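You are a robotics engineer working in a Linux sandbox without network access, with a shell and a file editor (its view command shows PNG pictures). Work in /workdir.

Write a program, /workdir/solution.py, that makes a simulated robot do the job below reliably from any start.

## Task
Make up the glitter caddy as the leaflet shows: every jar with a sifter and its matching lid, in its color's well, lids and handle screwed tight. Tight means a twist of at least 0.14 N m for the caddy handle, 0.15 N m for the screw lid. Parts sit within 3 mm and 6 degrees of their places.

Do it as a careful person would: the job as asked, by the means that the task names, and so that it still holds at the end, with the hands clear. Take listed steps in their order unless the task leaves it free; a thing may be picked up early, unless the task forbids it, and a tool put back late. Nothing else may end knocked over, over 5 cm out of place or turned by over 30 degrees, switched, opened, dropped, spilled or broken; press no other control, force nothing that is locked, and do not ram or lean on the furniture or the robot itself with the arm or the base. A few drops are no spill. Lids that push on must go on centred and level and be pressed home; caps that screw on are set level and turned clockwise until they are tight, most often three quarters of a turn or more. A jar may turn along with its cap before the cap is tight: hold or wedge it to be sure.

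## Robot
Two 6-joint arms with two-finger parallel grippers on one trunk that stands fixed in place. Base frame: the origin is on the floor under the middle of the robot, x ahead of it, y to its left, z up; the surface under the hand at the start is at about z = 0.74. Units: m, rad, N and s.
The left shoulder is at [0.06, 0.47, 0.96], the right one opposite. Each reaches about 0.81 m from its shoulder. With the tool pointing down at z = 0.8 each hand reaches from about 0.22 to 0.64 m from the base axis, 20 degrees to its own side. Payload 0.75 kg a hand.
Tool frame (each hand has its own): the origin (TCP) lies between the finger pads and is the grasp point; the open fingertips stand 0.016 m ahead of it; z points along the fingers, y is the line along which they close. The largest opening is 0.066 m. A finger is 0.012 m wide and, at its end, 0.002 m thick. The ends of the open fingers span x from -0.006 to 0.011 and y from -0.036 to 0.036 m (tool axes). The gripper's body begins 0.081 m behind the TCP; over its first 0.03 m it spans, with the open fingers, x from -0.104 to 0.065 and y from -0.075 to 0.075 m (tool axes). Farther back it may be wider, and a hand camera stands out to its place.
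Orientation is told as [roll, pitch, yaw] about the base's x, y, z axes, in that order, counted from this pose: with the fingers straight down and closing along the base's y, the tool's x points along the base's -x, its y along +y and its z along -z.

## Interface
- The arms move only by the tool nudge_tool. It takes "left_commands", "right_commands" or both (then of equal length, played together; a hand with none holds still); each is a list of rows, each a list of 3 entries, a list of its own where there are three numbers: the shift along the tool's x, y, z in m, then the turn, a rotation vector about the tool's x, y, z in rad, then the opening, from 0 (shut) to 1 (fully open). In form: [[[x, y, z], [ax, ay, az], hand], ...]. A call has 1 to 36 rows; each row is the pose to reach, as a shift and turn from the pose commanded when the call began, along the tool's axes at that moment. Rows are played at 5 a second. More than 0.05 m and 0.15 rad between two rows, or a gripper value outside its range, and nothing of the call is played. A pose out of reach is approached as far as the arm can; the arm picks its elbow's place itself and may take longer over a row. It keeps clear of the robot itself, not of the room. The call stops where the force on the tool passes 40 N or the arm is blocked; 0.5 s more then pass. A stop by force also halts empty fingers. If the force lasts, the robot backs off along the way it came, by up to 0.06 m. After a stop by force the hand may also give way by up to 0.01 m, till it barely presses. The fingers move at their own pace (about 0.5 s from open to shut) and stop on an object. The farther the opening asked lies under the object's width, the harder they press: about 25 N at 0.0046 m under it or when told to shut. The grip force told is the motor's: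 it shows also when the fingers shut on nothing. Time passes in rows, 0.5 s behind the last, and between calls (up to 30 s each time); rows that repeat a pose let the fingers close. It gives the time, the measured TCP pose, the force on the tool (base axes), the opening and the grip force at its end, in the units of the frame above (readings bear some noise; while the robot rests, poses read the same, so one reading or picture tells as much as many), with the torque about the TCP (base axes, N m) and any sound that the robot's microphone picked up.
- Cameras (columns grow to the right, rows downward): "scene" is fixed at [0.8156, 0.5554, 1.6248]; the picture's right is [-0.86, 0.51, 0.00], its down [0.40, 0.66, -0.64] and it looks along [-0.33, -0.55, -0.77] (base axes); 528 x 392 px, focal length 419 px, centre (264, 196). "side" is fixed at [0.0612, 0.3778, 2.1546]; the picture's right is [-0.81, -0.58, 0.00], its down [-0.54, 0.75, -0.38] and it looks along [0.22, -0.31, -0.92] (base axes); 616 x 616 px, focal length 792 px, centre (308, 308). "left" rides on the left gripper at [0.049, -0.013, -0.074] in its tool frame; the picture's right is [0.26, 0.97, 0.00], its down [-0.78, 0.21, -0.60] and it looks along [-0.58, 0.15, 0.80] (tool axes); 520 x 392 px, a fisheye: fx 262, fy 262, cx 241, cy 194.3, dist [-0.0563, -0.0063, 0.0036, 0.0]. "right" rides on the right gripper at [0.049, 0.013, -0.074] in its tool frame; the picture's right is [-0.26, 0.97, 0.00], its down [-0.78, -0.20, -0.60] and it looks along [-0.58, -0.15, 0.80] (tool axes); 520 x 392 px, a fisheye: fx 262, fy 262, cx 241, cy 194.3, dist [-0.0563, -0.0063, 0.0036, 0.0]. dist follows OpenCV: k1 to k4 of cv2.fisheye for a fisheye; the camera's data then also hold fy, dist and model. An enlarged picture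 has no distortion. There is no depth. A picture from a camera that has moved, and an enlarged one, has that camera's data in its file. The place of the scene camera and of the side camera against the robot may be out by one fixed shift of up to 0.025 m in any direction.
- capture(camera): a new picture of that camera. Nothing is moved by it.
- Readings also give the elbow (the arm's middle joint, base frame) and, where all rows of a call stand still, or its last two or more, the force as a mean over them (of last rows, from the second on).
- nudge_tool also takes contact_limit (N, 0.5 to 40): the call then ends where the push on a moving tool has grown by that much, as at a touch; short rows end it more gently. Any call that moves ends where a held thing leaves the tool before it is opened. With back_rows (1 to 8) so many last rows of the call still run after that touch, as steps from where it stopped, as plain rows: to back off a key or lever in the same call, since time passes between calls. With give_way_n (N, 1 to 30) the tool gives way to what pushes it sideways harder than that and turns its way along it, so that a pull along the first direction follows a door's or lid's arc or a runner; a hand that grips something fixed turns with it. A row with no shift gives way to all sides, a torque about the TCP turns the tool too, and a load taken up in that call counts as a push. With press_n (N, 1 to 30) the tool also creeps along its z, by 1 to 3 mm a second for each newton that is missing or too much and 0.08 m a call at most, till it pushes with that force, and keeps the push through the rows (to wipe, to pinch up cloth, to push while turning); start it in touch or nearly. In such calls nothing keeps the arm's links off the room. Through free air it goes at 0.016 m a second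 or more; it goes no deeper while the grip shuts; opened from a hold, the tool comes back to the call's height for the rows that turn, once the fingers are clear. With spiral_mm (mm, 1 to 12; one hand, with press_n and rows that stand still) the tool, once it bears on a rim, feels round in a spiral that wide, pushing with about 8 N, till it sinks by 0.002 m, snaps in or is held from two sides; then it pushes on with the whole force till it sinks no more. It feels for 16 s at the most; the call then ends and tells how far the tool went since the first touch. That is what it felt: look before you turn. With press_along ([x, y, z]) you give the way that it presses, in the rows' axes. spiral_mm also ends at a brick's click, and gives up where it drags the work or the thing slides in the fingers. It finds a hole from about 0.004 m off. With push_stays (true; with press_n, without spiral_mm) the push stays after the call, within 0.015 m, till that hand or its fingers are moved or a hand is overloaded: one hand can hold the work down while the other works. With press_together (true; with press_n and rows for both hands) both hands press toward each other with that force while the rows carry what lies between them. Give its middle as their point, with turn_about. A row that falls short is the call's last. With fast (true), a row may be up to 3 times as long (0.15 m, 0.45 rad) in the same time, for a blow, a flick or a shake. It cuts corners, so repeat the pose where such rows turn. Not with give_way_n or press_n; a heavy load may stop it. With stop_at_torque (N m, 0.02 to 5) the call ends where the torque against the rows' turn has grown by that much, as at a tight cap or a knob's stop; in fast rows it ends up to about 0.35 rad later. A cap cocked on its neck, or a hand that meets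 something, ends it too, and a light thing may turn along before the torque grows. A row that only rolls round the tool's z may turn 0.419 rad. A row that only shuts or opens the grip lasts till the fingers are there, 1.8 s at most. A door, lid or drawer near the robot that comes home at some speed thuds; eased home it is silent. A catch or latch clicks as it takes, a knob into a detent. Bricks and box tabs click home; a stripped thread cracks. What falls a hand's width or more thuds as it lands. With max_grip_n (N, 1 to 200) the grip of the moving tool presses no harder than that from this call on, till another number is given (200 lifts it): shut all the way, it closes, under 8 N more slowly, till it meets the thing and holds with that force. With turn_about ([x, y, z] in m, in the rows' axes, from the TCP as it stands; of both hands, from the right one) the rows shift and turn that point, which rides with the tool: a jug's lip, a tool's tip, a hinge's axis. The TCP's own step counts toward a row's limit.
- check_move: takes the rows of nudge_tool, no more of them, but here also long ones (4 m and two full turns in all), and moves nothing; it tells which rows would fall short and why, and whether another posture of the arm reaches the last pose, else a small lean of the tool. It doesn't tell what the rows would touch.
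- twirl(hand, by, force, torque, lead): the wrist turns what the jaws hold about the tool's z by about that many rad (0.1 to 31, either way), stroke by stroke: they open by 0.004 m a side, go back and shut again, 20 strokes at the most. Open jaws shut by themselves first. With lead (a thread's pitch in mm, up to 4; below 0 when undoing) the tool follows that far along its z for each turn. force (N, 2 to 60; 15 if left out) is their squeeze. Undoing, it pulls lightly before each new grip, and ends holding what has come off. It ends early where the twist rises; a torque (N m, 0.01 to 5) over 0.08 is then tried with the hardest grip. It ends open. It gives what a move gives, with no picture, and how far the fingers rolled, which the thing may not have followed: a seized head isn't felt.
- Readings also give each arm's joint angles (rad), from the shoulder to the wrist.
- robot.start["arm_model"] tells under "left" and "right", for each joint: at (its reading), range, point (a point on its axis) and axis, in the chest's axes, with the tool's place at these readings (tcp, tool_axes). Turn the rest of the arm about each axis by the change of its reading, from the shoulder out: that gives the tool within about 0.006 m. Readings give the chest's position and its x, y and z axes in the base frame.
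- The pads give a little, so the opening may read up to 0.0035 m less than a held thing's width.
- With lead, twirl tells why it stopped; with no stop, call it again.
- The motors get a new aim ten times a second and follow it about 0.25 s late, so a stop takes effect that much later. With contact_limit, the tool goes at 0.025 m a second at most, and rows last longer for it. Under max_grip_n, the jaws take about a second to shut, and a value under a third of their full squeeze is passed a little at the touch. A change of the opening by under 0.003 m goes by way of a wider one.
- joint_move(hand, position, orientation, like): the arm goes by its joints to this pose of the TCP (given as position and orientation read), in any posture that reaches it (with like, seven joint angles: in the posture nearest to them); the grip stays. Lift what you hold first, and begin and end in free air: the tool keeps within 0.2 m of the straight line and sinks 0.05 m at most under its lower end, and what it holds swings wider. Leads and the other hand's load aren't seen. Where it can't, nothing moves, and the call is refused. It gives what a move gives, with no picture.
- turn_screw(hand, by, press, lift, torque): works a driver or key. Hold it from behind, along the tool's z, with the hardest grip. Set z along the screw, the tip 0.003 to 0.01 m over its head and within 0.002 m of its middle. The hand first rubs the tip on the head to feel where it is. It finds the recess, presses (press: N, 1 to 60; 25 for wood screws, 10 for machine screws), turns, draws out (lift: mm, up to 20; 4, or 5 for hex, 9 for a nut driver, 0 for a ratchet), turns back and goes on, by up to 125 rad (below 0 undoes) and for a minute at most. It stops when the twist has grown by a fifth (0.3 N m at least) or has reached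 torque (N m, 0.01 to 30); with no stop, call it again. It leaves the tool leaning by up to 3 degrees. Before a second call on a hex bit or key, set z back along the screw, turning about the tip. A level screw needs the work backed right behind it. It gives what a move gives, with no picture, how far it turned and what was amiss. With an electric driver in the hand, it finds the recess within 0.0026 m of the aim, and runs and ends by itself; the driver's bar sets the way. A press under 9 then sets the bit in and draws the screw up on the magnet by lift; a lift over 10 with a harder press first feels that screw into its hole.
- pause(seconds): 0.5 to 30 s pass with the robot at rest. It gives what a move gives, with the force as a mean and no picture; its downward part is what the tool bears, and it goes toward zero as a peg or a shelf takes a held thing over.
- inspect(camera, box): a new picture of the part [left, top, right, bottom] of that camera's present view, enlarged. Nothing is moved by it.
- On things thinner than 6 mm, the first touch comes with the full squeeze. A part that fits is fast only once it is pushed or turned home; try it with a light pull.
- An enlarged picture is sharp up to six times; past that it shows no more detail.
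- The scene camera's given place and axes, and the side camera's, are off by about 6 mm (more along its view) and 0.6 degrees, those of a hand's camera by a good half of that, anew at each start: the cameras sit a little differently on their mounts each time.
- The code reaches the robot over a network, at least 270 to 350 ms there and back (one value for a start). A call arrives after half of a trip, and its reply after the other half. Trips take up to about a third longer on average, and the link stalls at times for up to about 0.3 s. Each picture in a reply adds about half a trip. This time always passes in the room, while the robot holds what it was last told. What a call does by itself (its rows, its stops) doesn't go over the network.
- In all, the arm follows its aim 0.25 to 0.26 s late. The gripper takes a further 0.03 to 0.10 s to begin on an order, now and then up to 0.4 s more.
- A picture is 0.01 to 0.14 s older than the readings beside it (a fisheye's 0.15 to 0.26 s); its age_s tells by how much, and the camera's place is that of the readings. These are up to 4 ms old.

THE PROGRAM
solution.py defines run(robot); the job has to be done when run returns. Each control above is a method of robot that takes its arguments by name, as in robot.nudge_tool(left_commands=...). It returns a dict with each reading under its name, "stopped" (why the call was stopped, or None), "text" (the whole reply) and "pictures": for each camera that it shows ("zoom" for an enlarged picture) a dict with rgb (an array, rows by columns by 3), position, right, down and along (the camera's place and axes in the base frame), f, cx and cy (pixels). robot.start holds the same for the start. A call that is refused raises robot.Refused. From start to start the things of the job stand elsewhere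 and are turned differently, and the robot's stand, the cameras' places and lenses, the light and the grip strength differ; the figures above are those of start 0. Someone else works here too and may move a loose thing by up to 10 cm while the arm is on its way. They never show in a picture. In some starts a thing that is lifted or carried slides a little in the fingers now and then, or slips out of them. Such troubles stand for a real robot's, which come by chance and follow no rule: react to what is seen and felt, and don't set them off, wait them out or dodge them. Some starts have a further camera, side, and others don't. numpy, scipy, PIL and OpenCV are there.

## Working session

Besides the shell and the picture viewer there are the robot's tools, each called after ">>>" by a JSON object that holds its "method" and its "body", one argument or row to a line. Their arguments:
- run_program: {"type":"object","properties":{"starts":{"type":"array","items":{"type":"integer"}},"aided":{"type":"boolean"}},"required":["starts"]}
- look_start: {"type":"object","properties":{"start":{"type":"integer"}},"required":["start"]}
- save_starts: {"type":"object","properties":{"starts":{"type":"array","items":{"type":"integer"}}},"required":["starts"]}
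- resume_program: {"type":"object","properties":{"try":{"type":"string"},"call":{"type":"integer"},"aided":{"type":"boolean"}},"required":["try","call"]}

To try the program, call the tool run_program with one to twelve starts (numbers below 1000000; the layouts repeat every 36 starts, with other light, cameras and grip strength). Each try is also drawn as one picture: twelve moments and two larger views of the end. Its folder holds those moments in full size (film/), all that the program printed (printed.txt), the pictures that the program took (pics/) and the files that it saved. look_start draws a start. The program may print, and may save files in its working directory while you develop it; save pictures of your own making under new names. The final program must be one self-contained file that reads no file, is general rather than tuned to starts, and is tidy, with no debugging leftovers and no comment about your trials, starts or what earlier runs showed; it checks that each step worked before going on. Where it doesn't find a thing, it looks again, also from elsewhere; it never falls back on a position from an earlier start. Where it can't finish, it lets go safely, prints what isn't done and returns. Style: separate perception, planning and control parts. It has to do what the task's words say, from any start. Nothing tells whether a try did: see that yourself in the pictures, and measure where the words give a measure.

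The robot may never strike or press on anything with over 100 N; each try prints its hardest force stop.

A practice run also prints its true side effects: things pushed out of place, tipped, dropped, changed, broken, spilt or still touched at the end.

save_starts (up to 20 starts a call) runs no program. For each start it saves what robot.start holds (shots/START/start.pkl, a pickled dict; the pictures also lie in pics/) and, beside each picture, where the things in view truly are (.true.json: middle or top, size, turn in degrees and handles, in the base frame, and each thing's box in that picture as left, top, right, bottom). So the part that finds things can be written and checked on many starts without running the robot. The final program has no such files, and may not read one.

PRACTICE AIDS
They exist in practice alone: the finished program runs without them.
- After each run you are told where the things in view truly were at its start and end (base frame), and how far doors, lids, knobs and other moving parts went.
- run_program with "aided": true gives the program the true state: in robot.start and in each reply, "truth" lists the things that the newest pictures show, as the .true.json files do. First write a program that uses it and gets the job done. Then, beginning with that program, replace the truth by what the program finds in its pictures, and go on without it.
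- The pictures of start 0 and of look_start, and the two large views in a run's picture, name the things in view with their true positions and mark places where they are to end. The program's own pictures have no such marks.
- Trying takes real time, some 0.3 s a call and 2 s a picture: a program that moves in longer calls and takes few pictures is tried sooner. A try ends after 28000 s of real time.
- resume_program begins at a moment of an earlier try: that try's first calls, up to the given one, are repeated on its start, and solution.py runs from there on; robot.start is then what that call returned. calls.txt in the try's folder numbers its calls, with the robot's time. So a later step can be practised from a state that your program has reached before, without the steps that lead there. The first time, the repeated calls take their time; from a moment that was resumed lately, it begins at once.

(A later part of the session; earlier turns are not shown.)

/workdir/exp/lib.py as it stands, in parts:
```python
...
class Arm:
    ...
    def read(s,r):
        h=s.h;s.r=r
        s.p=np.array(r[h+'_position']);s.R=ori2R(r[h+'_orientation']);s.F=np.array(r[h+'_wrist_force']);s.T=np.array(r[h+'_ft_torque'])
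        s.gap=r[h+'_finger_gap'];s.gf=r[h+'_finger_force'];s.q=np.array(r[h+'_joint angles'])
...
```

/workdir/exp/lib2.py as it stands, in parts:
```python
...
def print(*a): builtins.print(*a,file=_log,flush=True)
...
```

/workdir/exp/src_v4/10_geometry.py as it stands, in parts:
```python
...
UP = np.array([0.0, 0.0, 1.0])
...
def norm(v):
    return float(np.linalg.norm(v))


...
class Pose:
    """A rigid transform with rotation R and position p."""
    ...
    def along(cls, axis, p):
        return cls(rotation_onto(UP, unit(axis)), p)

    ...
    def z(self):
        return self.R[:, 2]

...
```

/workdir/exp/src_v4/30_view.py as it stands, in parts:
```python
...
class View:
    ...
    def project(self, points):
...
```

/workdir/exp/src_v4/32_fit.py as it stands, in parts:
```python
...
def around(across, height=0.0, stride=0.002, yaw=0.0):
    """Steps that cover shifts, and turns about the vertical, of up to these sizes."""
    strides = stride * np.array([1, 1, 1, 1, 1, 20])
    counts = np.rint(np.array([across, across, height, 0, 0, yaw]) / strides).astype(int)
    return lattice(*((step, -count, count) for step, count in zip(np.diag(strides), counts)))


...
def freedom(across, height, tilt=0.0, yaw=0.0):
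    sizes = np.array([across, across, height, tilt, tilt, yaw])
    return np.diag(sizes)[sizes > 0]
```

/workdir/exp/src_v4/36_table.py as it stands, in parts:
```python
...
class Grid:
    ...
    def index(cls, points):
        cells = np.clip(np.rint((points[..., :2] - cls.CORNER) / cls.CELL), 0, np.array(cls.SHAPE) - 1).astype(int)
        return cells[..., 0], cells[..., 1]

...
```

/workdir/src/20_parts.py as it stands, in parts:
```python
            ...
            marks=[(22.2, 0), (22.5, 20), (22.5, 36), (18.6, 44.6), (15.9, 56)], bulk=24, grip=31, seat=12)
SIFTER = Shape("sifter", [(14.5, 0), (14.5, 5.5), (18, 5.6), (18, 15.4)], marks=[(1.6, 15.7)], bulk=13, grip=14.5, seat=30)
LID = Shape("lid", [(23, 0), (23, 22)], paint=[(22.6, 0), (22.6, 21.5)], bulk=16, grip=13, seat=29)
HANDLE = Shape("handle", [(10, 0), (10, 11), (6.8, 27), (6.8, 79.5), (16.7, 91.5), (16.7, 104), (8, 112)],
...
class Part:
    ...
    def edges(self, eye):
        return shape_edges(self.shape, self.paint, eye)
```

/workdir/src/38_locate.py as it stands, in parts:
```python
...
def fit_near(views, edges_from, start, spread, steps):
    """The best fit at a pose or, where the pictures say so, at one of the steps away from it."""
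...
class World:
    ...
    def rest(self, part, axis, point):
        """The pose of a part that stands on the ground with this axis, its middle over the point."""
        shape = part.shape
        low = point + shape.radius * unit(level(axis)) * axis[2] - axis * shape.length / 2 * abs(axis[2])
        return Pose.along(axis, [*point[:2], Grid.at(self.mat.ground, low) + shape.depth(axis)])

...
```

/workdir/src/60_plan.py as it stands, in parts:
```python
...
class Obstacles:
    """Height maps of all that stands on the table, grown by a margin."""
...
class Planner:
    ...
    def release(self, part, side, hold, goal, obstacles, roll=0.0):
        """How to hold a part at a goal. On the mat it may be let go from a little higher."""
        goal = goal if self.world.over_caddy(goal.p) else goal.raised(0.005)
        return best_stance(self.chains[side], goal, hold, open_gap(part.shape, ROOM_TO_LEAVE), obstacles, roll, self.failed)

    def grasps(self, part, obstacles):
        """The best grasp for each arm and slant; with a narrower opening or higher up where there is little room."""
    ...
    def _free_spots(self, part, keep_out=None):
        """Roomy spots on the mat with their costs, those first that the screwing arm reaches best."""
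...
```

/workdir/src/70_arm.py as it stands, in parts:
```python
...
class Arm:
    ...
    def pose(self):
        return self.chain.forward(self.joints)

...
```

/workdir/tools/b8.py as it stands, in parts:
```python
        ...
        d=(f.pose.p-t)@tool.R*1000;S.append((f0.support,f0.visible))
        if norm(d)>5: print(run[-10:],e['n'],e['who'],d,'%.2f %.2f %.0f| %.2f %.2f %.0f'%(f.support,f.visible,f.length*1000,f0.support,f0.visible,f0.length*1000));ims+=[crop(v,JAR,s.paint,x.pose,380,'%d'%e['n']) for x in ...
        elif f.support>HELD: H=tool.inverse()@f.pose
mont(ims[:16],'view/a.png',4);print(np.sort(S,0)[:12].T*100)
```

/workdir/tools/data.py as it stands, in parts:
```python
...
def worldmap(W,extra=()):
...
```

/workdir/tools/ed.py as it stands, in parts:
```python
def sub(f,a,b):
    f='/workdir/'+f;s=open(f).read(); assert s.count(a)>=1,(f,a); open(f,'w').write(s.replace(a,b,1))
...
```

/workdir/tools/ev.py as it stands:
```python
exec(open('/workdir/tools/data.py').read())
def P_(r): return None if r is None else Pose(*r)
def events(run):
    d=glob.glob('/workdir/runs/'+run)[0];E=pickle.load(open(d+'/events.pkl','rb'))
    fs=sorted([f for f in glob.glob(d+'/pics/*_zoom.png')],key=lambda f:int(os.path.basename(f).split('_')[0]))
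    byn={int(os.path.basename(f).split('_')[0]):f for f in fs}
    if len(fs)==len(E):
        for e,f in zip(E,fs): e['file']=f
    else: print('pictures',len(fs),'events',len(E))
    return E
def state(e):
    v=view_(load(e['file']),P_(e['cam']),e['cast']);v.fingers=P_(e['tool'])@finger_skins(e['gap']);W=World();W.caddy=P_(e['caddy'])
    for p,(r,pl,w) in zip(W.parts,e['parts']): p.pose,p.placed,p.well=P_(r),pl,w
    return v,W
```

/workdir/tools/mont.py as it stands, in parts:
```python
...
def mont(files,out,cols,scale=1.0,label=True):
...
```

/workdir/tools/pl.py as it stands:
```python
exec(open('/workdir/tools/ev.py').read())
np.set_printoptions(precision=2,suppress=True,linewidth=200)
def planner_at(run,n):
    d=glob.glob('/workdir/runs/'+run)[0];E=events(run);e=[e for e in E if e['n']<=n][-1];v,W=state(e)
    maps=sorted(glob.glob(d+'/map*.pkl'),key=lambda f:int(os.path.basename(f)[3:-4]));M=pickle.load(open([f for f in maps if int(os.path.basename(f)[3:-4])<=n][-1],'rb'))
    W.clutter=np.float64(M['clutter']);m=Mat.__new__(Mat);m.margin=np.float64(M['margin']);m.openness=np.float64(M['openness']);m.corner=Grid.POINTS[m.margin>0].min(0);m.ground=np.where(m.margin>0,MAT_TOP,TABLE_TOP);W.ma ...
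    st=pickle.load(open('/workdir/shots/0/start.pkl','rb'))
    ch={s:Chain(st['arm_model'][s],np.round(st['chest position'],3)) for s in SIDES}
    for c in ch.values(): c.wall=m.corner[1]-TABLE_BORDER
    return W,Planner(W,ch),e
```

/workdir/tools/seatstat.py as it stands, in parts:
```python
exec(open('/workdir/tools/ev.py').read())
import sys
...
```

```bash
cd /workdir && cat src/30_view.py src/36_table.py src/37_caddy.py | head -260
```

```text
# ======================================================================
# Perception: pictures
# ======================================================================

MAT_CHROMA = np.array([-0.08, -0.05], np.float32)

PAINT_RULES = {
    "pink": lambda a, b: a - np.abs(b),
    "gold": lambda a, b: b - 2.4 * np.abs(a) - 0.04,
    "green": lambda a, b: -a - 2.0 * np.maximum(-b, 0) - 0.5 * np.maximum(b, 0) - 0.05,
    "blue": lambda a, b: -0.55 * a - 0.83 * b - np.abs(0.83 * a - 0.55 * b) - 0.08,
    "purple": lambda a, b: 0.6 * a - 0.8 * b - np.abs(0.8 * a + 0.6 * b),
    "brown": lambda a, b: 2.0 * np.minimum(a - 0.5 * b, b - 0.4 * a),
    "white": lambda a, b: 0.3 - 3.0 * np.maximum(np.hypot(a - 0.025, (b - 2 * a) / 2), 0.03),
}


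def chroma(levels):
    """Red against green and yellow against blue; shadows hardly change them."""
    red, green, blue = np.moveaxis(levels, -1, 0)
    return red - green, (red + green) / 2 - blue


def paint_strength(name, levels):
    return np.clip(PAINT_RULES[name](*chroma(levels)), 0, 0.45)


class View:
    """A picture together with its lens and the pose of its camera."""

    def __init__(self, picture):
        self.rgb = np.asarray(picture["rgb"], np.uint8)
        self.height, self.width = self.rgb.shape[:2]
        self.f = float(picture["f"])
        self.centre = np.array([picture["cx"], picture["cy"]]) - 0.5
        fisheye = picture.get("model") == "fisheye"
        self.bend = np.r_[np.asarray(picture["dist"], float)[::-1], 1.0] if fisheye else None
        axes = np.column_stack([picture[k] for k in ("right", "down", "along")])
        self.pose = Pose(Rotation.from_matrix(axes).as_matrix(), picture["position"])
        self.cast = np.zeros(2)
        self.fingers = ()  # their skins

    def recast(self, cast):
        """A copy with this colour cast, without what has been worked out from the picture so far."""
        view = copy.copy(self)
        for name in ("levels", "ground", "blind"):
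            vars(view).pop(name, None)
        view.cast = cast
        return view

    def project(self, points):
        local = (np.asarray(points, float) - self.pose.p) @ self.pose.R
        across, depth = local[..., :2], local[..., 2:]
        if self.bend is None:
            return self.centre + self.f * across / np.maximum(depth, 1e-4)
        radius = np.maximum(np.linalg.norm(across, axis=-1, keepdims=True), 1e-9)
        angle = np.arctan2(radius, depth)
        return self.centre + self.f * angle * np.polyval(self.bend, angle**2) * across / radius

    def scale(self, point):
        """Pixels to a metre at this point."""
        sight = point - self.pose.p
        return self.f / (norm(sight) if self.bend is not None else max(sight @ self.pose.z, 0.01))

    def shows(self, pixels, margin=0.0):
        limit = np.array([self.width - 1, self.height - 1]) - margin
        return np.all((pixels >= margin) & (pixels <= limit), axis=-1)

    def shows_clearly(self, pixels):
        return self.shows(pixels, 3) & (self.sample(self.blind, pixels) == 0)

    @staticmethod
    def sample(image, pixels):
        grid = np.clip(pixels, -1e4, 1e4).astype(np.float32)
        values = cv2.remap(image, grid.reshape(-1, *grid.shape[-2:]), None, cv2.INTER_LINEAR,
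                           borderMode=cv2.BORDER_REPLICATE)
        return values.reshape(grid.shape[:-1] + image.shape[2:])

    @cached_property
    def levels(self):
        """Logarithms of the colours, without the camera's cast."""
        smooth = cv2.GaussianBlur(np.float32(self.rgb), (0, 0), 0.7 if self.bend is not None else 1.0)
        return np.log(smooth + 8) - np.float32([self.cast[0] / 2, -self.cast[0] / 2, -self.cast[1]])

    @cached_property
    def ground(self):
        """Where the picture shows the mat, and where bare wood."""
        a, b = (cv2.blur(channel, (3, 3)) for channel in chroma(self.levels))
        return (np.uint8((np.abs(a + 0.08) < 0.05) & (np.abs(b - 2 * a - 0.11) < 0.07)),
                np.uint8((np.abs(a - 0.2) < 0.11) & (np.abs(b - 2 * a - 0.05) < 0.09)))

    @cached_property
    def blind(self):
        """Where the black fingers or the rim of the lens hide the room."""
        colours = cv2.blur(self.rgb, (3, 3))
        dark = (colours.max(axis=2) < 48) & (np.ptp(colours, axis=2) < 14)
        dark = cv2.morphologyEx(dark.astype(np.uint8), cv2.MORPH_OPEN, np.ones((5, 5), np.uint8))
        for skin in self.fingers:
            ahead = skin[unit(skin - self.pose.p) @ self.pose.z > 0.1]
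            cv2.fillConvexPoly(dark, cv2.convexHull(np.int32(self.project(ahead))), 1)
        return cv2.dilate(dark, np.ones((5, 5), np.uint8))


# ======================================================================
# Perception: the table and what lies on it
# ======================================================================

TABLE_TOP = 0.740
MAT_TOP = 0.748
TABLE_BORDER = 0.22  # how far the table runs on beyond the mat, up to the wall


class Grid:
    """Square cells over all of the table that the hands can reach."""

    CELL = 0.003
    CORNER = np.array([0.15, -0.75])
    SHAPE = (270, 480)
    POINTS = np.dstack([CORNER + CELL * np.indices(SHAPE).transpose(1, 2, 0), np.zeros(SHAPE)])

    @classmethod
    def index(cls, points):
        cells = np.clip(np.rint((points[..., :2] - cls.CORNER) / cls.CELL), 0, np.array(cls.SHAPE) - 1).astype(int)
        return cells[..., 0], cells[..., 1]

    @classmethod
    def at(cls, layer, points):
        return layer[cls.index(points)]

    @classmethod
    def distances(cls, point):
        return np.hypot(cls.POINTS[..., 0] - point[0], cls.POINTS[..., 1] - point[1])

    @classmethod
    def disc(cls, radius):
        return cv2.getStructuringElement(cv2.MORPH_ELLIPSE, (1 + 2 * round(radius / cls.CELL),) * 2)


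class Mat:
    """Where the work mat covers the table, and how much bare ground there is around each cell."""

    def __init__(self, views):
        votes, bare = np.zeros((2, *Grid.SHAPE))
        for view in views:
            pixels = view.project(Grid.POINTS + UP * MAT_TOP)
            clear = view.shows_clearly(pixels)
            votes += (view.sample(view.ground[0], pixels) - 0.5) * clear
            bare += (view.sample(np.maximum(*view.ground), pixels) - 0.4) * clear
        self.openness = cv2.filter2D(np.float32(bare > 0), -1, Grid.disc(0.05) / Grid.disc(0.05).sum())
        covered = cv2.morphologyEx((votes > 0).astype(np.uint8), cv2.MORPH_OPEN, Grid.disc(0.021))
        _, labels, stats, _ = cv2.connectedComponentsWithStats((votes > 0).astype(np.uint8))
        cells = np.argwhere((labels == 1 + stats[1:, cv2.CC_STAT_AREA].argmax()) & (covered > 0))
        corners = cv2.boxPoints(cv2.minAreaRect(np.float32(cells[:, ::-1])))
        inside = cv2.fillConvexPoly(np.zeros(Grid.SHAPE, np.uint8), np.rint(corners).astype(np.int32), 1) > 0
        self.margin = Grid.CELL * (ndimage.distance_transform_edt(inside) - ndimage.distance_transform_edt(~inside))
        self.corner = Grid.POINTS[inside].min(axis=0)  # the near one on the right
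        self.ground = np.where(inside, MAT_TOP, TABLE_TOP)


def find_spots(views, paints, caddy):
    """For each paint, the points where the views agree on a patch of it, amid bare ground or on the caddy; best first."""
    levels, on_caddy = (0.762, 0.785, 0.82, 0.845), Grid.distances(caddy) < CADDY_RADIUS + 0.03
    inner, outer = (patch / np.float32(patch.sum()) for patch in
                    (Grid.disc(0.015), Grid.disc(0.033) - np.pad(Grid.disc(0.027), 2)))
    scores = np.zeros((len(paints), len(levels), *Grid.SHAPE), np.float32)
    for k, z in enumerate(levels):
        count = np.zeros(Grid.SHAPE, np.float32)
        for view in views:
            pixels = np.float32(view.project(Grid.POINTS + UP * z))
            colours, clear = view.sample(view.levels, pixels), np.float32(view.shows_clearly(pixels))
            seen, ring = cv2.filter2D(clear, -1, inner) > 0.8, cv2.filter2D(clear, -1, outer) + 0.01
            bare = np.minimum(1.5 * cv2.filter2D(clear * view.sample(np.maximum(*view.ground), pixels), -1, outer) / ring, 1)
            count += seen
            for score, paint in zip(scores, paints):
                strength = paint_strength(paint, colours)
                excess = cv2.filter2D(strength, -1, inner) - cv2.filter2D(strength * clear, -1, outer) / ring
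                score[k] += seen * np.tanh(excess / 0.25) * np.maximum(on_caddy, bare if k < 2 else paint == "brown")
        scores[:, k] /= count + 0.3
    spots = {}
    for score, paint in zip(scores, paints):
        best = score.max(axis=0)
        peaks = np.argwhere((best == cv2.dilate(best, Grid.disc(0.03))) & (best > 0.1))
        spots[paint] = [Grid.POINTS[i, j] + UP * levels[score[:, i, j].argmax()]
                        for i, j in sorted(peaks, key=lambda cell: -best[tuple(cell)])]
    return spots


def find_clutter(views, mat, known):
    """How high things other than the known ones (point clouds) can stand on each cell.

    A column ends where some picture shows bare ground behind it."""
    masks, covered, free = [], np.zeros(Grid.SHAPE, bool), np.zeros(Grid.SHAPE, bool)
    for view in views:
        pixels = view.project(Grid.POINTS + UP * MAT_TOP)
        wood, unknown = cv2.erode(view.ground[1], np.ones((3, 3), np.uint8)), view.blind.copy()
        on_mat = pixels[(mat.margin > 0.006) & view.shows(pixels, -20)]
        if len(on_mat):
            cv2.fillConvexPoly(wood, cv2.convexHull(np.int32(on_mat)), 0)
        for cloud in known:
            middle = cloud.mean(axis=0)
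            if view.shows(view.project(middle), -150):
                cv2.fillConvexPoly(unknown, cv2.convexHull(np.int32(view.project(cloud + 0.008 * unit(cloud - middle)))), 1)
        masks.append(cv2.morphologyEx(view.ground[0] | wood, cv2.MORPH_OPEN, np.ones((7, 7), np.uint8)) * (1 - unknown))
        seen = view.shows(pixels, 3) & (view.sample(unknown, pixels) == 0)
        covered |= seen
        free |= seen & (view.sample(masks[-1], pixels) > 0)
    covered &= ~free & (Grid.POINTS[..., 0] > mat.corner[0])
    covered = cv2.morphologyEx(np.uint8(covered), cv2.MORPH_OPEN, np.ones((2, 2), np.uint8)) > 0
    covered &= (np.abs(mat.margin) > 0.012)

    steps = np.arange(MAT_TOP, MAT_TOP + 0.25, 0.008)
    feet = Grid.POINTS[covered]
    tops = np.full(len(feet), steps[-1])
    for (view, mask), z in itertools.product(zip(views, masks), steps):
        pixels = view.project(feet + UP * z)
        column, row = np.int32(np.clip(pixels + 0.5, 0, [view.width - 1, view.height - 1])).T
        tops[view.shows(pixels) & (mask[row, column] > 0) & (tops > z)] = z
    heights = np.zeros(Grid.SHAPE)
    heights[covered] = tops
    return heights


def find_caddy(view):
    """Looks for the five rings anywhere on the table."""
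    grid = Grid.POINTS + UP * (MAT_TOP + CADDY_HEIGHT)
    pixels, disc = view.project(grid), np.float32(Grid.disc(0.029))
    levels = view.sample(view.levels, pixels)
    maps = [np.sqrt(np.abs(cv2.filter2D(np.minimum(paint_strength(colour, levels), 0.2) * view.shows(pixels), -1, disc)))
            for colour in COLOURS]
    options = []
    for yaw in np.radians(np.arange(0, 360, 5)):
        turn = rotation(UP * yaw)
        total = sum(np.roll(paint, np.rint(-(turn @ well_centre(colour))[:2] / Grid.CELL).astype(int), (0, 1))
                    for colour, paint in zip(COLOURS, maps)) * (grid[..., 0] < 0.72)
        options.append((total.max(), Pose(turn, grid[np.unravel_index(total.argmax(), total.shape)])))
    rough = max(options, key=lambda option: option[0])[1]
    return fit_edges([view], ring_edges, rough, freedom(0.02, 0.02, 0.15, 0.15), (0.016, 0.012, 0.008, 0.005, 0.003, 0.002))
```

```bash
cd /workdir && cat > tools/pk.py <<'EOF'
exec(open('/workdir/tools/ev.py').read())
size=int(sys.argv[1]);ims=[];C={}
for a in sys.argv[2:]:
    run,ns=a.split('#')
    E=C.setdefault(run,None) or events(run);C[run]=E
    for n in map(int,ns.split(',')):
        e=min(E,key=lambda e:abs(e['n']-n));v,W=state(e);im=(255*(bgr(v,size/v.width)/255)**.75).astype(np.uint8);cv2.putText(im,'%s %d %s'%(run[4:],e['n'],e['who'][-1]),(2,12),0,.45,(0,255,255));ims.append(im)
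mont(ims,'view/a.png',min(len(ims),1530//size))
EOF
grep -n "zoom" runs/043_start27/log.txt | awk -F'#' '{split($2,a," "); if (a[1]>=509 && a[1]<=640) printf "%s; ", $2}'; echo; echo;  grep -n "zoom" runs/043_start10/log.txt | awk -F'#' '{split($2,a," "); if (a[1]>=368 && a[1]<=428) printf "%s; ", $2}'; echo; sed -n '/STEP #211/,/STEP #230/p' runs/043_start2/log.txt | grep -v "  #" | cut -c1-200
```

```text
509 zoom ['set_in', '_finish']; 512 zoom ['pick', 'spot']; 519 zoom ['pick', 'check_hold']; 528 zoom ['find_caddy_again', 'look']; 530 zoom ['_views_round', 'look']; 532 zoom ['_views_round', 'look']; 534 zoom ['_views_round', 'look']; 536 zoom ['_views_round', 'look']; 538 zoom ['_views_round', 'look']; 540 zoom ['_views_round', 'look']; 542 zoom ['pick', 'spot']; 548 zoom ['pick', 'check_hold']; 550 zoom ['put_down', '_bring_over']; 555 zoom ['put_down', 'spot']; 557 zoom ['pick', 'spot']; 563 zoom ['pick', 'check_hold']; 566 zoom ['insert', '_bring_over']; 573 zoom ['insert', '_bring_over']; 584 zoom ['insert', '_bring_over']; 591 zoom ['insert', '_bring_over']; 603 zoom ['insert', '_bring_over']; 613 zoom ['clear', 'check_hold']; 615 zoom ['put_down', '_bring_over']; 620 zoom ['put_down', 'spot']; 623 zoom ['find_caddy_again', 'look']; 625 zoom ['_views_round', 'look']; 627 zoom ['_views_round', 'look']; 629 zoom ['_views_round', 'look']; 631 zoom ['pick', 'spot']; 638 zoom ['pick', 'check_hold']; 

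368 zoom ['set_in', '_finish']; 370 zoom ['pick', 'spot']; 379 zoom ['pick', 'check_hold']; 386 zoom ['find_caddy_again', 'look']; 388 zoom ['_views_round', 'look']; 390 zoom ['_views_round', 'look']; 392 zoom ['_views_round', 'look']; 394 zoom ['pick', 'spot']; 400 zoom ['pick', 'check_hold']; 402 zoom ['insert', '_bring_over']; 411 zoom ['set_in', '_finish']; 413 zoom ['find_caddy_again', 'look']; 415 zoom ['_views_round', 'look']; 417 zoom ['_views_round', 'look']; 419 zoom ['_views_round', 'look']; 421 zoom ['_views_round', 'look']; 423 zoom ['_views_round', 'look']; 425 zoom ['_views_round', 'look']; 428 zoom ['pick', 'spot']; 
STEP #211 transfer sifter for the green well
PICK t391 white sifter for the green well [ 484.1 -351.5  757.1] ax[0. 0.] right cost 0.0/0.0 slant 0 gap 54 seat
 spot sup 1.10 vis 0.72 [ 483.4 -351.4  756.7] ax[-0.   0.1] TRUE d[ 0.5 -0.1 -0.7] tilt 0 yaw -11.0
 lined [ 0.1 -0.   7.9]
 hold sup 1.07 vis 0.51 grip pt [-0.2  0.3  9.1] ax [1.4 0.2] [ 481.8 -352.3  811.3] ax[1.9 1.1] TRUE d[ 0.2 -0.2 -0.3] tilt 1 yaw -11.0
 hold sup 0.97 vis 0.57 grip pt [-0.3  0.3  9.4] ax [1.  0.4] [456.2 -85.6 831.9] ax[-0.4 -0.2] TRUE d[ 1.2 -0.1  0.1] tilt 2 yaw 19.0
 caddy sup 0.83 vis 0.61 step [-0.2  0.3  0.   0.1] TRUE d[-0.3  0.3 -0.2  0.6]
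 centre jar sup 0.83 vis 0.61 off seat [-1.4  1.   0. ] TRUE d[ 0.6 -0.4 -0.2] tilt 0 yaw 90.0
 lined [-0.1 -0.4  2.2]
 inserted [ 0.1 -0.8 -0.5] TRUE d[0.5 0.3 0.3] tilt 1 yaw 19.0
 caddy sup 0.86 vis 0.38 step [-0.3  0.1  0.   0. ] TRUE d[-0.1  0.2 -0.2  0.6]
 measure sifter sup 0.82 vis 0.92 [-0.4 -0.8 -0.7] ax[1.  1.2] TRUE d[0.7 0.4 0.5] tilt 0 yaw 19.0
STEP #230 transfer sifter for the gold well
```

```bash
cd /workdir && python3 tools/pk.py 300 "043_start27#512,536,538,542,557,563,625,627,631,566" "043_start10#370,388,390,394,400,402,411,421,423,425"
```

```text
(no output)
```

View /workdir/view/a.png

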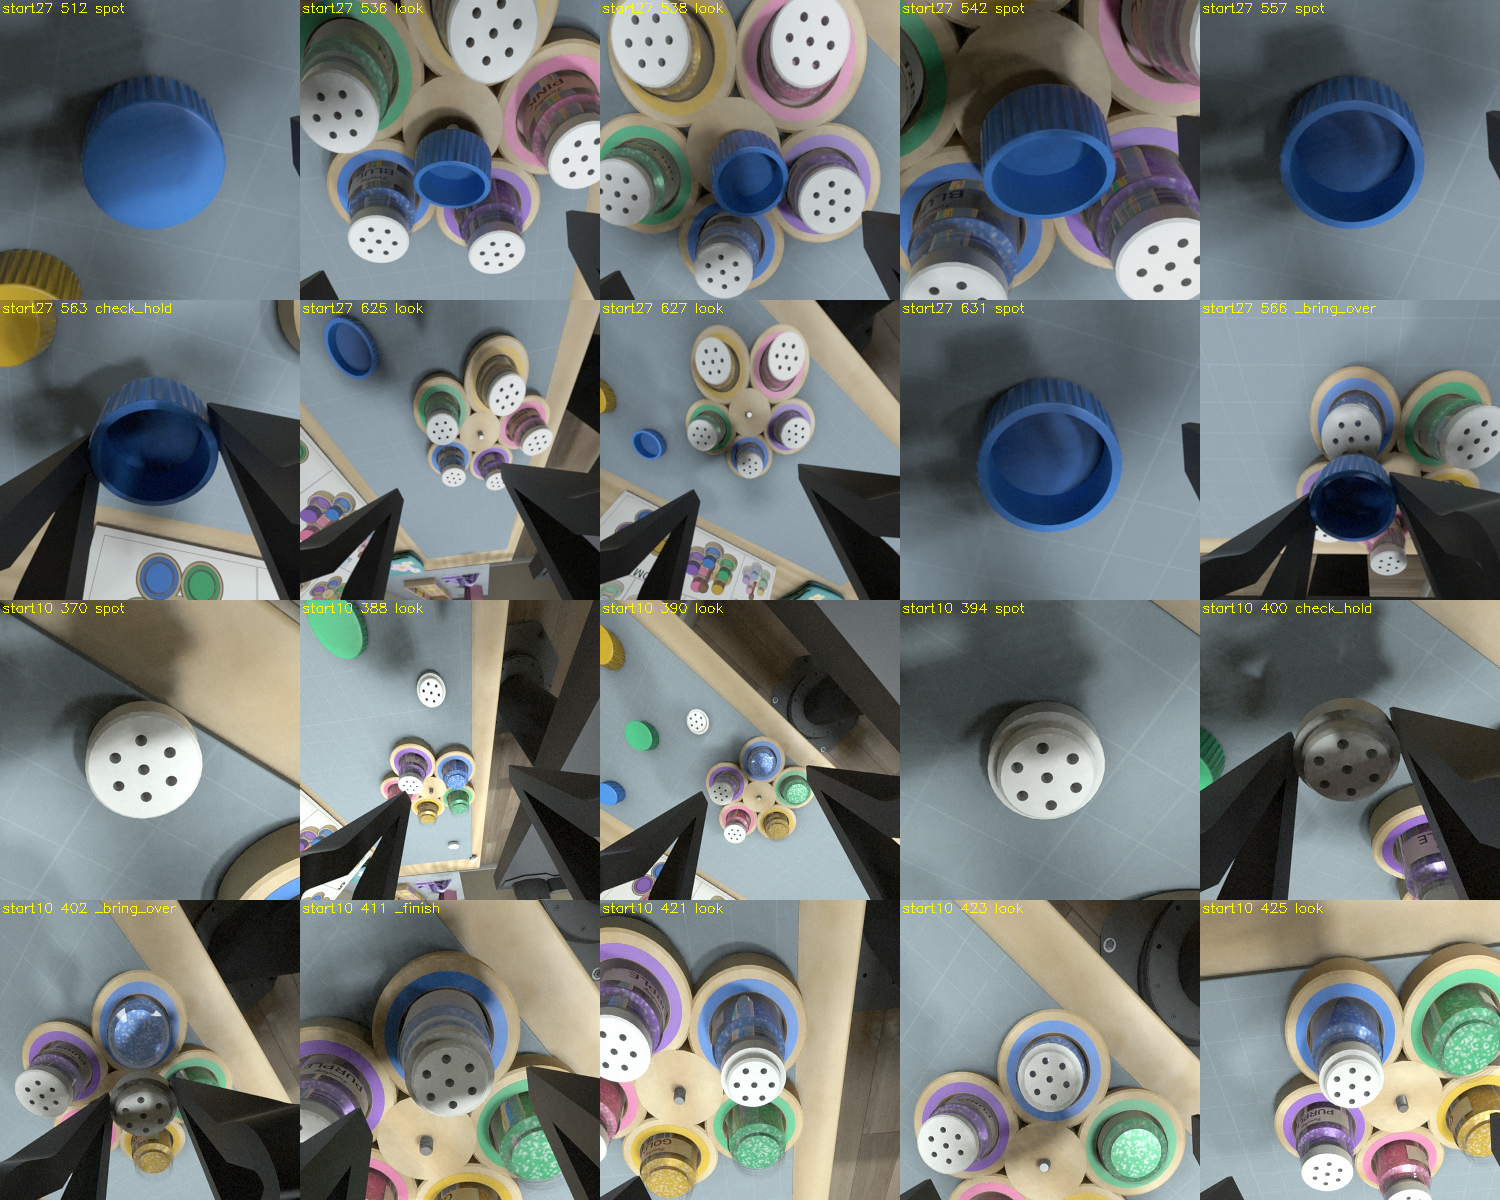

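```bash
cd /workdir && sed -n '/STEP #347/,$p' runs/043_start9/log.txt | grep "PICK\|SETBACK" | cut -c1-220; echo;  sed -n '/STEP #251/,/STEP #316/p' runs/043_start2/log.txt | grep "PICK\|SETBACK" | cut -c1-220; echo; sed -n '/STEP #433/,/STEP #707/p' runs/043_start2/log.txt | grep "PICK\|SETBACK" | cut -c1-220
cat > /tmp/t.py <<'EOF'
exec(open('/workdir/tools/ev.py').read())
E=events('043_start2')
last=None
for e in E:
    if e['n']<230: continue
    c=[t for t in e['truth'] if 'sifter' in t['name'] and norm(np.array(t['centre'])-[.441,-.105,.815])<.03]
    s=[(t['name'],np.round(np.array(t['centre'])*1000).tolist(),t['tilt']) for t in c]
    if s and (last is None or abs(s[0][2]-last)>3): print(e['n'],e['who'],s); last=s[0][2]
EOF
python3 /tmp/t.py
```

```text
PICK t690 white sifter for the gold well [424.4 -41.8 787.7] ax[ 8.5 -5.3  0.2] left cost 3.5/10.1 slant 95 gap 44 [318.  81. 766.] ax[-8.3 -5.5 -0. ]
SETBACK #377 the sifter for the gold well isn't where it was sup 0.00 vis 0.00
PICK t779 white sifter for the gold well [316.2  81.1 765.6] ax[-8.5 -5.3  0. ] right cost 0.1/6.2 slant -80 gap 54 [ 318. -237.  766.] ax[-6.7  7.4 -0. ]
PICK t827 white sifter for the gold well [ 316.7 -235.7  765.6] ax[-6.6  7.5 -0. ] right cost 0.1/5.9 slant 80 gap 54 [ 318. -237.  766.] ax[-6.7  7.4 -0. ]
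PICK t867 white sifter for the gold well [ 318.2 -237.2  765.7] ax[-6.8  7.4 -0.1] right cost 0.1/5.9 slant 80 gap 54 [ 318. -237.  766.] ax[-6.7  7.4 -0. ]
PICK t907 white sifter for the gold well [ 318.5 -236.1  765.5] ax[-6.7  7.4 -0.1] right cost 0.1/5.9 slant 80 gap 54 [ 318. -237.  766.] ax[-6.7  7.4 -0. ]
PICK t949 white sifter for the gold well [ 319.3 -235.8  765.7] ax[-6.9  7.3 -0.1] right cost 0.1/5.9 slant 80 gap 54 [ 318. -237.  766.] ax[-6.7  7.4 -0. ]
PICK t990 white sifter for the gold well [ 319.7 -237.7  765.3] ax[-6.8  7.4 -0.1] right cost 0.1/5.9 slant 80 gap 54 [ 321. -237.  766.] ax[-6.7  7.5  0. ]
PICK t1031 white sifter for the gold well [ 317.9 -240.5  765.5] ax[-6.6  7.5 -0.1] right cost 0.1/5.9 slant 80 gap 54 [ 318. -240.  766.] ax[-6.7  7.5  0. ]
SETBACK #542 too many tries with the sifter for the gold well sup 0.70 vis 0.66

PICK t472 white sifter for the gold well [ 537.5 -286.5  766.3] ax[8. 6. 0.] right cost 0.1/5.9 slant 80 gap 54 [ 537. -288.  766.] ax[ 3.6 -9.3  0. ]
PICK t518 white sifter for the gold well [ 536.1 -286.4  766.4] ax[ 3.4 -9.4 -0.1] right cost 0.4/2.8 slant -46 gap 54 [ 405.  -312.   755.7] ax[0. 0.]
PICK t551 white sifter for the gold well [ 405.3 -311.4  756.9] ax[-0.3 -0.1] right cost 0.0/0.0 slant 0 gap 54 seat

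PICK t816 blue lid for the blue well [407.2 -64.9 792.9] ax[5.6 8.2 0.4] left cost 10.9/13.7 slant -38 gap 64 [318.  81. 759.] ax[0. 0.]
SETBACK #443 the lid for the blue well isn't where it was sup 0.34 vis 1.00
PICK t900 blue lid for the blue well [406.6 -65.7 793.5] ax[-5.7 -8.2 -0.2] right cost 11.1/13.8 slant 55 gap 64 [ 378. -246.  759.] ax[0. 0.]
SETBACK #474 the lid for the blue well slipped out of the fingers sup 0.74 vis 0.87
PICK t1011 blue lid for the blue well [408.  -71.7 793.6] ax[-7.6 -6.5 -0.2] right cost 11.2/13.7 slant -46 gap 64 [ 333. -276.  759.] ax[0. 0.]
PICK t1074 blue lid for the blue well [ 332.7 -275.9  760.2] ax[-0.4  0.4] right cost 0.0/0.1 slant 0 gap 64 seat
PICK t1168 purple lid for the purple well [ 390.3 -424.5  759.3] ax[0. 0.] right cost 0.0/0.0 slant 0 gap 64 seat
SETBACK #573 the lid for the purple well slipped out of the fingers sup 0.86 vis 0.66
PICK t1226 purple lid for the purple well [272.9 -31.5 757.3] ax[16.7 -4.1] left cost 4.9/10.2 slant 134 gap 54 [318.  81. 771.] ax[-8.3 -5.5 -0. ]
PICK t1287 purple lid for the purple well [318.6  83.  770.9] ax[-8.4 -5.4  0. ] right cost 0.1/6.2 slant -80 gap 64 [ 378. -246.  771.] ax[ 5.8 -8.2 -0. ]
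PICK t1336 purple lid for the purple well [ 379.  -246.3  771.1] ax[ 5.8 -8.2  0.3] right cost 0.5/2.6 slant -38 gap 64 [ 378. -246.  759.] ax[0. 0.]
PICK t1373 purple lid for the purple well [ 377.1 -244.9  759.2] ax[-0.2 -0.2] right cost 0.0/0.0 slant 0 gap 64 seat
PICK t1446 green lid for the green well [ 462.1 -247.9  760. ] ax[0. 0.] right cost 0.0/0.0 slant 0 gap 64 seat
SETBACK #707 the sifter for the green well isn't where it was sup 0.87 vis 0.73
230 ['transfer', 'set_in', '_finish'] [('sifter', [431.0, -106.0, 812.0], 0)]
480 ['_recover', 'find_caddy_again', 'look'] [('sifter', [426.0, -106.0, 818.0], 180)]
```

```bash
cd /workdir && cp -r src exp/src_v5 && python3 - <<'EOF'
exec(open('tools/ed.py').read())
sub('20_parts','marks=[(1.6, 15.7)], bulk=13','marks=[(1.6, -0.3), (1.6, 15.7)],\n               bulk=13')
sub('20_parts','paint=[(22.6, 0), (22.6, 21.5)], bulk','paint=[(22.6, 0), (22.6, 21.5)], marks=[(19, -0.1)], bulk')
EOF
cat tools/ed.py build.sh tools/data.py | head -60; ./build.sh
cat > tools/flip.py <<'EOF'
exec(open('/workdir/tools/ev.py').read())
import collections
R=collections.defaultdict(list)
for run in sys.argv[1:]:
  for d in sorted(glob.glob('/workdir/runs/'+run)):
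    E=events(os.path.basename(d))
    for e in E:
        if e['who'][-1]!='spot' or not e['truth']: continue
        v,W=state(e);mid=np.array([v.width/2,v.height/2])
        p=min(W.loose,key=lambda p:norm(v.project(p.pose.p)-mid))
        G=P_(e['G']);c=[t for t in e['truth'] if p.shape.name in t['name'] and norm(G@np.array(t['centre'])-p.pose.p)<.012]
        if not c: continue
        tilt=c[0]['tilt'];wrong=abs(tilt-np.degrees(np.arccos(np.clip(p.pose.z[2],-1,1))))>60
        F=[fit_near([v],W.edges(p,q),q,freedom(0.003,0.0015,0.03,0.03),around(0.008,0.002)) for q in (p.pose,Pose.along(-p.pose.z,p.pose.p))]
        dlt=F[0].support-F[1].support
        R[p.shape.name,wrong].append(dlt)
        if wrong or dlt<.04: print(os.path.basename(d),e['n'],p.paint,p.shape.name,tilt,'WRONG' if wrong else '','%.2f %.2f'%(F[0].support,F[1].support))
for k,x in R.items(): print(k,len(x),np.percentile(x,[0,5,25,50,75,100]).round(2))
EOF
python3 tools/flip.py "043*" "042*"
```

```text
def sub(f,a,b):
    f='/workdir/'+f;s=open(f).read(); assert s.count(a)>=1,(f,a); open(f,'w').write(s.replace(a,b,1))
def between(f,a,b,new):
    f='/workdir/'+f;s=open(f).read();i=s.index(a);j=s.index(b,i+1) if b else len(s);open(f,'w').write(s[:i]+new+s[j:])
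#!/bin/sh
cd /workdir; cat src/*.py > solution.py; [ "$1" = final ] || cat tools/spy.py >> solution.py; python -m py_compile solution.py
exec(open('/workdir/tools/dev.py').read())
def dataset(s,run='021'):
    d='/workdir/runs/%s_start%d'%(run,s);D=pickle.load(open(d+'/data.pkl','rb'))
    fs=sorted(glob.glob(d+'/pics/*.png'));fs=[f for f in fs if '/000_' not in f]
    fs=fs[len(fs)-len(D):]
    for e,f in zip(D,fs):
        c=load(f);assert norm(c['position']-e['told'])<1e-3,(f,c['position'],e['told'])
        e['pic']=c;e['view']=View(c,Pose(e['R'],e['p']));e['file']=f
    return D
import time
from functools import partial
def balance(D):
    for a in (0,1):
        idx=[i for i,d in enumerate(D) if d['tag']=='survey'];k=idx[4];part=D[:k] if a==0 else D[k:];o=[]
        for d in part:
            if d['tag']=='survey':
                A,B=d['view'].chroma;v=d['view'];m=(np.abs(A+.08)<.08)&(np.abs(B+.06)<.12)&(v.rgb.min(2)>80)&(v.rgb.max(2)<190)
                if m.sum()>9000:o.append((np.median(A[m]),np.median(B[m])))
        c=np.median(o,0)-MAT_CHROMA
        for d in part: d['view'].cast=np.float32(c)
def ident(truth):
    out=[];nj=nl=0
    for t in truth:
        n=t['name']
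        if 'jar' in n: out.append((JAR,COLOURS[nj],t));nj+=1
        elif 'lid' in n: out.append((LID,COLOURS[nl],t));nl+=1
        elif n=='sifter': out.append((SIFTER,'white',t))
        elif 'handle' in n: out.append((HANDLE,'brown',t))
    return out
def crop(v,shape,paint,pose,size=300,txt='',r=None,edges=None):
    r=r or (.065 if shape is HANDLE else .04);c=v.project(pose.p);h=r*v.scale(pose.p);s=size/2/h
    M=np.array([[s,0,size/2-s*c[0]],[0,s,size/2-s*c[1]]]);im=cv2.warpAffine(v.rgb[...,::-1].copy(),M,(size,size),flags=cv2.INTER_CUBIC)
    im=(255*(im/255)**.7).astype(np.uint8)
    for e in (edges or partial(shape_edges,shape,paint))(pose.inverse()@v.pose.p):
        for u in v.project(pose@e.points)@M[:,:2].T+M[:,2]:
            if np.abs(u).max()<3000: cv2.circle(im,tuple((u*8).astype(int)),6,(0,0,255) if e.paint else (0,255,255),-1,cv2.LINE_AA,3)
    cv2.putText(im,txt,(2,12),0,.42,(255,255,255));return im
def worldmap(W,extra=()):
    H=W.heights();im=np.zeros(Grid.SHAPE+(3,),np.uint8);im[:]=(120,170,200);im[W.mat.margin>0]=(150,140,130)
    m=W.clutter>0;im[m]=cv2.applyColorMap(np.uint8(np.clip((W.clutter-.745)/.2,0,1)*255),cv2.COLORMAP_JET)[m]
    im[H>.75]=(255,255,255);im=cv2.resize(im,None,fx=1.5,fy=1.5,interpolation=cv2.INTER_NEAREST);im=im[::-1,::-1].copy()
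    def px(p): i,j=Grid.index(np.array(p));return (int((479-j)*1.5),int((269-i)*1.5))
    for p in W.parts:
        if p.pose: cv2.putText(im,p.paint[:2]+p.shape.name[0].upper(),tuple(np.add(px(p.pose.p),(-11,4))),0,.38,(0,0,0))
    for p in extra: cv2.circle(im,px(p),2,(0,0,255),-1)
    return im
043_start10 394 white sifter 180 WRONG 0.79 0.88
043_start10 546 gold lid 0  1.01 1.00
043_start10 575 gold lid 159 WRONG 0.90 0.90
043_start10 595 gold lid 180 WRONG 1.04 1.02
043_start10 598 gold lid 180 WRONG 0.99 0.98
043_start10 634 gold lid 180 WRONG 0.94 0.94
043_start10 645 gold lid 180 WRONG 0.99 0.99
043_start10 711 gold lid 180 WRONG 0.94 0.95
043_start10 722 gold lid 180 WRONG 1.00 0.98
043_start10 785 gold lid 180 WRONG 0.97 0.97
043_start10 796 gold lid 180 WRONG 0.98 0.98
043_start10 858 gold lid 180 WRONG 0.96 0.96
043_start2 411 blue lid 15  0.85 0.83
043_start2 443 blue lid 90  0.34 0.38
043_start2 462 blue lid 90  0.74 0.74
043_start2 494 blue lid 90  0.69 0.69
043_start2 514 blue lid 0  0.89 0.89
043_start2 516 blue lid 0  0.98 0.96
043_start2 697 green lid 0  0.91 0.90
043_start2 716 green lid 0  0.93 0.92
043_start2 733 green lid 0  0.92 0.92
043_start2 771 green lid 0  0.85 0.84
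043_start2 782 green lid 0  0.90 0.91
043_start2 817 green lid 21  0.79 0.79
043_start2 835 green lid 0  0.94 0.93
043_start2 852 green lid 0  0.90 0.89
043_start2 891 green lid 0  0.92 0.93
043_start27 54 blue lid 0  0.85 0.82
043_start27 69 blue lid 0  0.95 0.94
043_start27 512 blue lid 0  0.93 0.92
043_start27 542 blue lid 157 WRONG 0.93 0.90
043_start27 555 blue lid 180 WRONG 0.94 0.95
043_start27 557 blue lid 180 WRONG 0.96 0.95
043_start27 620 blue lid 180 WRONG 0.90 0.88
043_start27 631 blue lid 180 WRONG 0.97 0.96
043_start27 692 blue lid 180 WRONG 0.87 0.88
043_start27 703 blue lid 180 WRONG 0.98 0.97
043_start27 763 blue lid 180 WRONG 0.88 0.89
043_start27 774 blue lid 180 WRONG 0.95 0.94
043_start27 845 blue lid 180 WRONG 0.89 0.90
043_start9 54 green lid 0  0.97 0.97
043_start9 70 green lid 0  0.93 0.91
043_start9 377 white sifter 90  0.00 0.43
042_start0 54 blue lid 0  0.81 0.79
042_start0 68 blue lid 0  0.95 0.95
042_start0 400 gold lid 0  0.99 0.99
042_start0 442 pink lid 20  0.90 0.89
042_start0 499 green lid 0  0.90 0.90
042_start0 584 blue lid 0  0.96 0.95
042_start27 54 blue lid 0  0.82 0.84
042_start27 70 blue lid 0  0.93 0.93
042_start3 353 gold lid 0  1.00 0.99
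042_start3 404 pink lid 15  0.84 0.84
042_start3 435 green lid 0  0.87 0.85
042_start3 521 blue lid 0  0.91 0.91
042_start33 452 gold lid 0  0.95 0.93
042_start33 495 pink lid 19  0.89 0.89
042_start33 529 green lid 0  0.94 0.94
042_start33 605 blue lid 0  0.87 0.89
('sifter', np.False_) 82 [-0.43  0.25  0.35  0.42  0.46  0.67]
('jar', np.False_) 57 [0.18 0.21 0.4  0.51 0.56 0.78]
('sifter', np.True_) 1 [-0.1 -0.1 -0.1 -0.1 -0.1 -0.1]
('lid', np.False_) 37 [-0.04 -0.01 -0.    0.01  0.01  0.03]
('lid', np.True_) 20 [-0.01 -0.01 -0.    0.    0.01  0.02]
('handle', np.False_) 9 [0.2  0.25 0.38 0.52 0.57 0.59]Traceback (most recent call last):
  File "<stdin>", line 2, in <module>
  File "<string>", line 2, in sub
FileNotFoundError: [Errno 2] No such file or directory: '/workdir/20_parts'
```

```bash
cd /workdir && cat > tools/ed.py <<'EOF'
import glob as _g
def _f(f): return '/workdir/'+f if '.' in f else _g.glob('/workdir/src/'+f+'*')[0]
def sub(f,a,b):
    f=_f(f);s=open(f).read(); assert s.count(a)==1,(f,a,s.count(a)); open(f,'w').write(s.replace(a,b,1))
def between(f,a,b,new):
    f=_f(f);s=open(f).read();i=s.index(a);j=s.index(b,i+1) if b else len(s);open(f,'w').write(s[:i]+new+s[j:])
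EOF
python3 - <<'EOF'
exec(open('tools/ed.py').read())
sub('20_parts','marks=[(1.6, 15.7)], bulk=13','marks=[(1.6, -0.3), (1.6, 15.7)],\n               bulk=13')
sub('20_parts','paint=[(22.6, 0), (22.6, 21.5)], bulk','paint=[(22.6, 0), (22.6, 21.5)], marks=[(19, -0.1)], bulk')
EOF
./build.sh; sed -i 's/if wrong or dlt<.04/if (dlt>-.12 if wrong else dlt<-.04)/' tools/flip.py; python3 tools/flip.py "043*" "042*"
```

```text
043_start9 377 white sifter 90  0.00 0.43
('sifter', np.False_) 82 [-0.43  0.16  0.34  0.44  0.5   0.7 ]
('jar', np.False_) 57 [0.18 0.21 0.4  0.51 0.56 0.78]
('sifter', np.True_) 1 [-0.32 -0.32 -0.32 -0.32 -0.32 -0.32]
('lid', np.False_) 37 [0.   0.06 0.1  0.12 0.15 0.17]
('lid', np.True_) 20 [-0.36 -0.35 -0.3  -0.26 -0.22 -0.14]
('handle', np.False_) 9 [0.2  0.25 0.38 0.52 0.57 0.59]
```

```bash
cd /workdir && cat > /tmp/t.py <<'EOF'
exec(open('/workdir/tools/pl.py').read())
W,P,e=planner_at('043_start9',415)
p=[p for p in W.sifters if p.well=='gold'][0];print(p.pose.p,p.pose.z)
O=Obstacles(W,p)
for g in P.grasps(p,O):
    if abs(g.slant)<1.2:
        r=[P.release(p,g.side,g.hold,W.rest(p,UP,s),O) for c,s in P._free_spots(p)[:10]]
        print(g.side,round(np.degrees(g.slant)),round(g.cost,1),g.tool.z,[x and round(x.cost,1) for x in r])
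cv2.imwrite('view/a.png',worldmap(W,[p.pose.p]))
EOF
python3 /tmp/t.py; cat src/50_chain.py
```

```text
# ======================================================================
# Planning: the arm's kinematics
# ======================================================================

class Chain:
    """Waist, shoulder, elbow and a roll-pitch-roll wrist, sized from the robot's own model."""

    TOOL_IN_WRIST = np.array([[0.0, 0.0, 1.0], [0.0, 1.0, 0.0], [-1.0, 0.0, 0.0]])

    def __init__(self, model, chest):
        moving = [0, 1, 3, 4, 5, 6]
        at, points = np.array(model["at"])[moving], np.array(model["point"])[moving]
        upper = points[2] - points[1]
        self.shoulder = points[1] + chest
        self.upper = norm(upper)
        self.fore = norm(points[4] - points[2])
        self.hand = norm(model["tcp"] - points[4])
        self.handedness = model["axis"][0][2]
        self.crank = math.atan2(upper[2], upper @ heading(self.handedness * at[0])) + at[1]
        self.ends = np.array(model["range"])[moving] + [0.04, -0.04]
        self.limits = self.ends + [0.08, -0.08]
        self.limits[1, 1] = self.ends[1, 1] = self.ends[1, 1] + 0.02
        self.limits[3] = (-1.9, 1.9)
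        self.limits[4, 0] = 0.25
        self.wall = -0.65  # the least y that the hand may go to

    def links(self, joints):
        """The tool's pose, and each joint's axis and a point on it."""
        R, axes = np.eye(3), []
        for index, angle in zip((2, 1, 1, 0, 1, 0), joints - [0, 0, math.pi / 2, 0, 0, 0]):
            axes.append(R[:, index])
            R = R @ rotation(np.eye(3)[index] * angle)
        rise = self.crank - joints[1]
        elbow = self.shoulder + self.upper * (math.cos(rise) * heading(joints[0]) + math.sin(rise) * UP)
        wrist = elbow + self.fore * axes[3]
        tool = Pose(R @ self.TOOL_IN_WRIST, wrist + self.hand * axes[5])
        return tool, np.array(axes), np.array([self.shoulder, self.shoulder, elbow, wrist, wrist, wrist])

    def forward(self, joints):
        return self.links(joints)[0]

    def stretch(self, pose):
        """The wrist's distance from the shoulder, as a share of the arm's length."""
        return norm(pose.p - self.hand * pose.z - self.shoulder) / (self.upper + self.fore)

    def inverse(self, pose):
        """The joint angles for a pose, whether or not they are allowed."""
        x, y, z = pose.p - self.hand * pose.z - self.shoulder
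        span = min(math.hypot(x, y, z), self.upper + self.fore - 1e-6)
        at_shoulder = math.acos(min(1.0, (self.upper**2 + span**2 - self.fore**2) / (2 * self.upper * span)))
        at_elbow = math.acos(min(1.0, (self.upper**2 + self.fore**2 - span**2) / (2 * self.upper * self.fore)))
        waist, rise = math.atan2(y, x), math.atan2(z, math.hypot(x, y)) + at_shoulder
        droop = math.pi - at_elbow - rise
        M = (rotation(UP * waist) @ rotation([0, droop, 0])).T @ pose.R @ self.TOOL_IN_WRIST.T
        return np.array([waist, self.crank - rise, droop - self.crank + rise + math.pi / 2,
                         math.atan2(M[1, 0], -M[2, 0]), math.acos(min(1.0, M[0, 0])), math.atan2(M[0, 1], M[0, 2])])

    def is_cramped(self, pose):
        """Whether the gripper would come too near the wall, the beam that carries the arms, or its own shoulder."""
        x, y, z = (pose @ gripper_points(FULL_GAP) - self.shoulder).T
        beam = np.hypot(np.maximum(x - 0.115, 0), np.maximum(z + 0.14, 0)) < 0.018
        return bool(np.any(beam | ((np.hypot(x, y) < 0.08) & (z < 0.03)) | (y + self.shoulder[1] < self.wall)))

    def reaches(self, pose):
        if not 0.25 < self.stretch(pose) < 0.975 or self.is_cramped(pose):
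            return False
        joints = self.inverse(pose)
        return bool(np.all((joints > self.limits[:, 0]) & (joints < self.limits[:, 1])))

    def nearest(self, pose):
        """The pose, drawn in toward the shoulder where it is out of reach."""
        wrist = pose.p - self.hand * pose.z - self.shoulder
        limit = math.sqrt(max((0.975 * (self.upper + self.fore)) ** 2 - wrist[2] ** 2, 0.01))
        return pose.shifted(unit(level(wrist)) * min(0.0, limit - norm(wrist[:2])))

    def line(self, start, end):
        """Joint angles along the straight line between two poses."""
        step = start.step_to(end)
        count = 1 + int(max(norm(step[:3]) / 0.012, norm(step[3:]) / 0.1))
        return [self.inverse(start.toward(end, (i + 1) / count)) for i in range(count)]


def joint_steps(start, end, step):
    return list(np.linspace(start, end, 2 + int(np.max(np.abs(end - start) / step)))[1:])

Traceback (most recent call last):
  File "/tmp/t.py", line 3, in <module>
    p=[p for p in W.sifters if p.well=='gold'][0];print(p.pose.p,p.pose.z)
                                                        ^^^^^^^^
AttributeError: 'NoneType' object has no attribute 'p'
```

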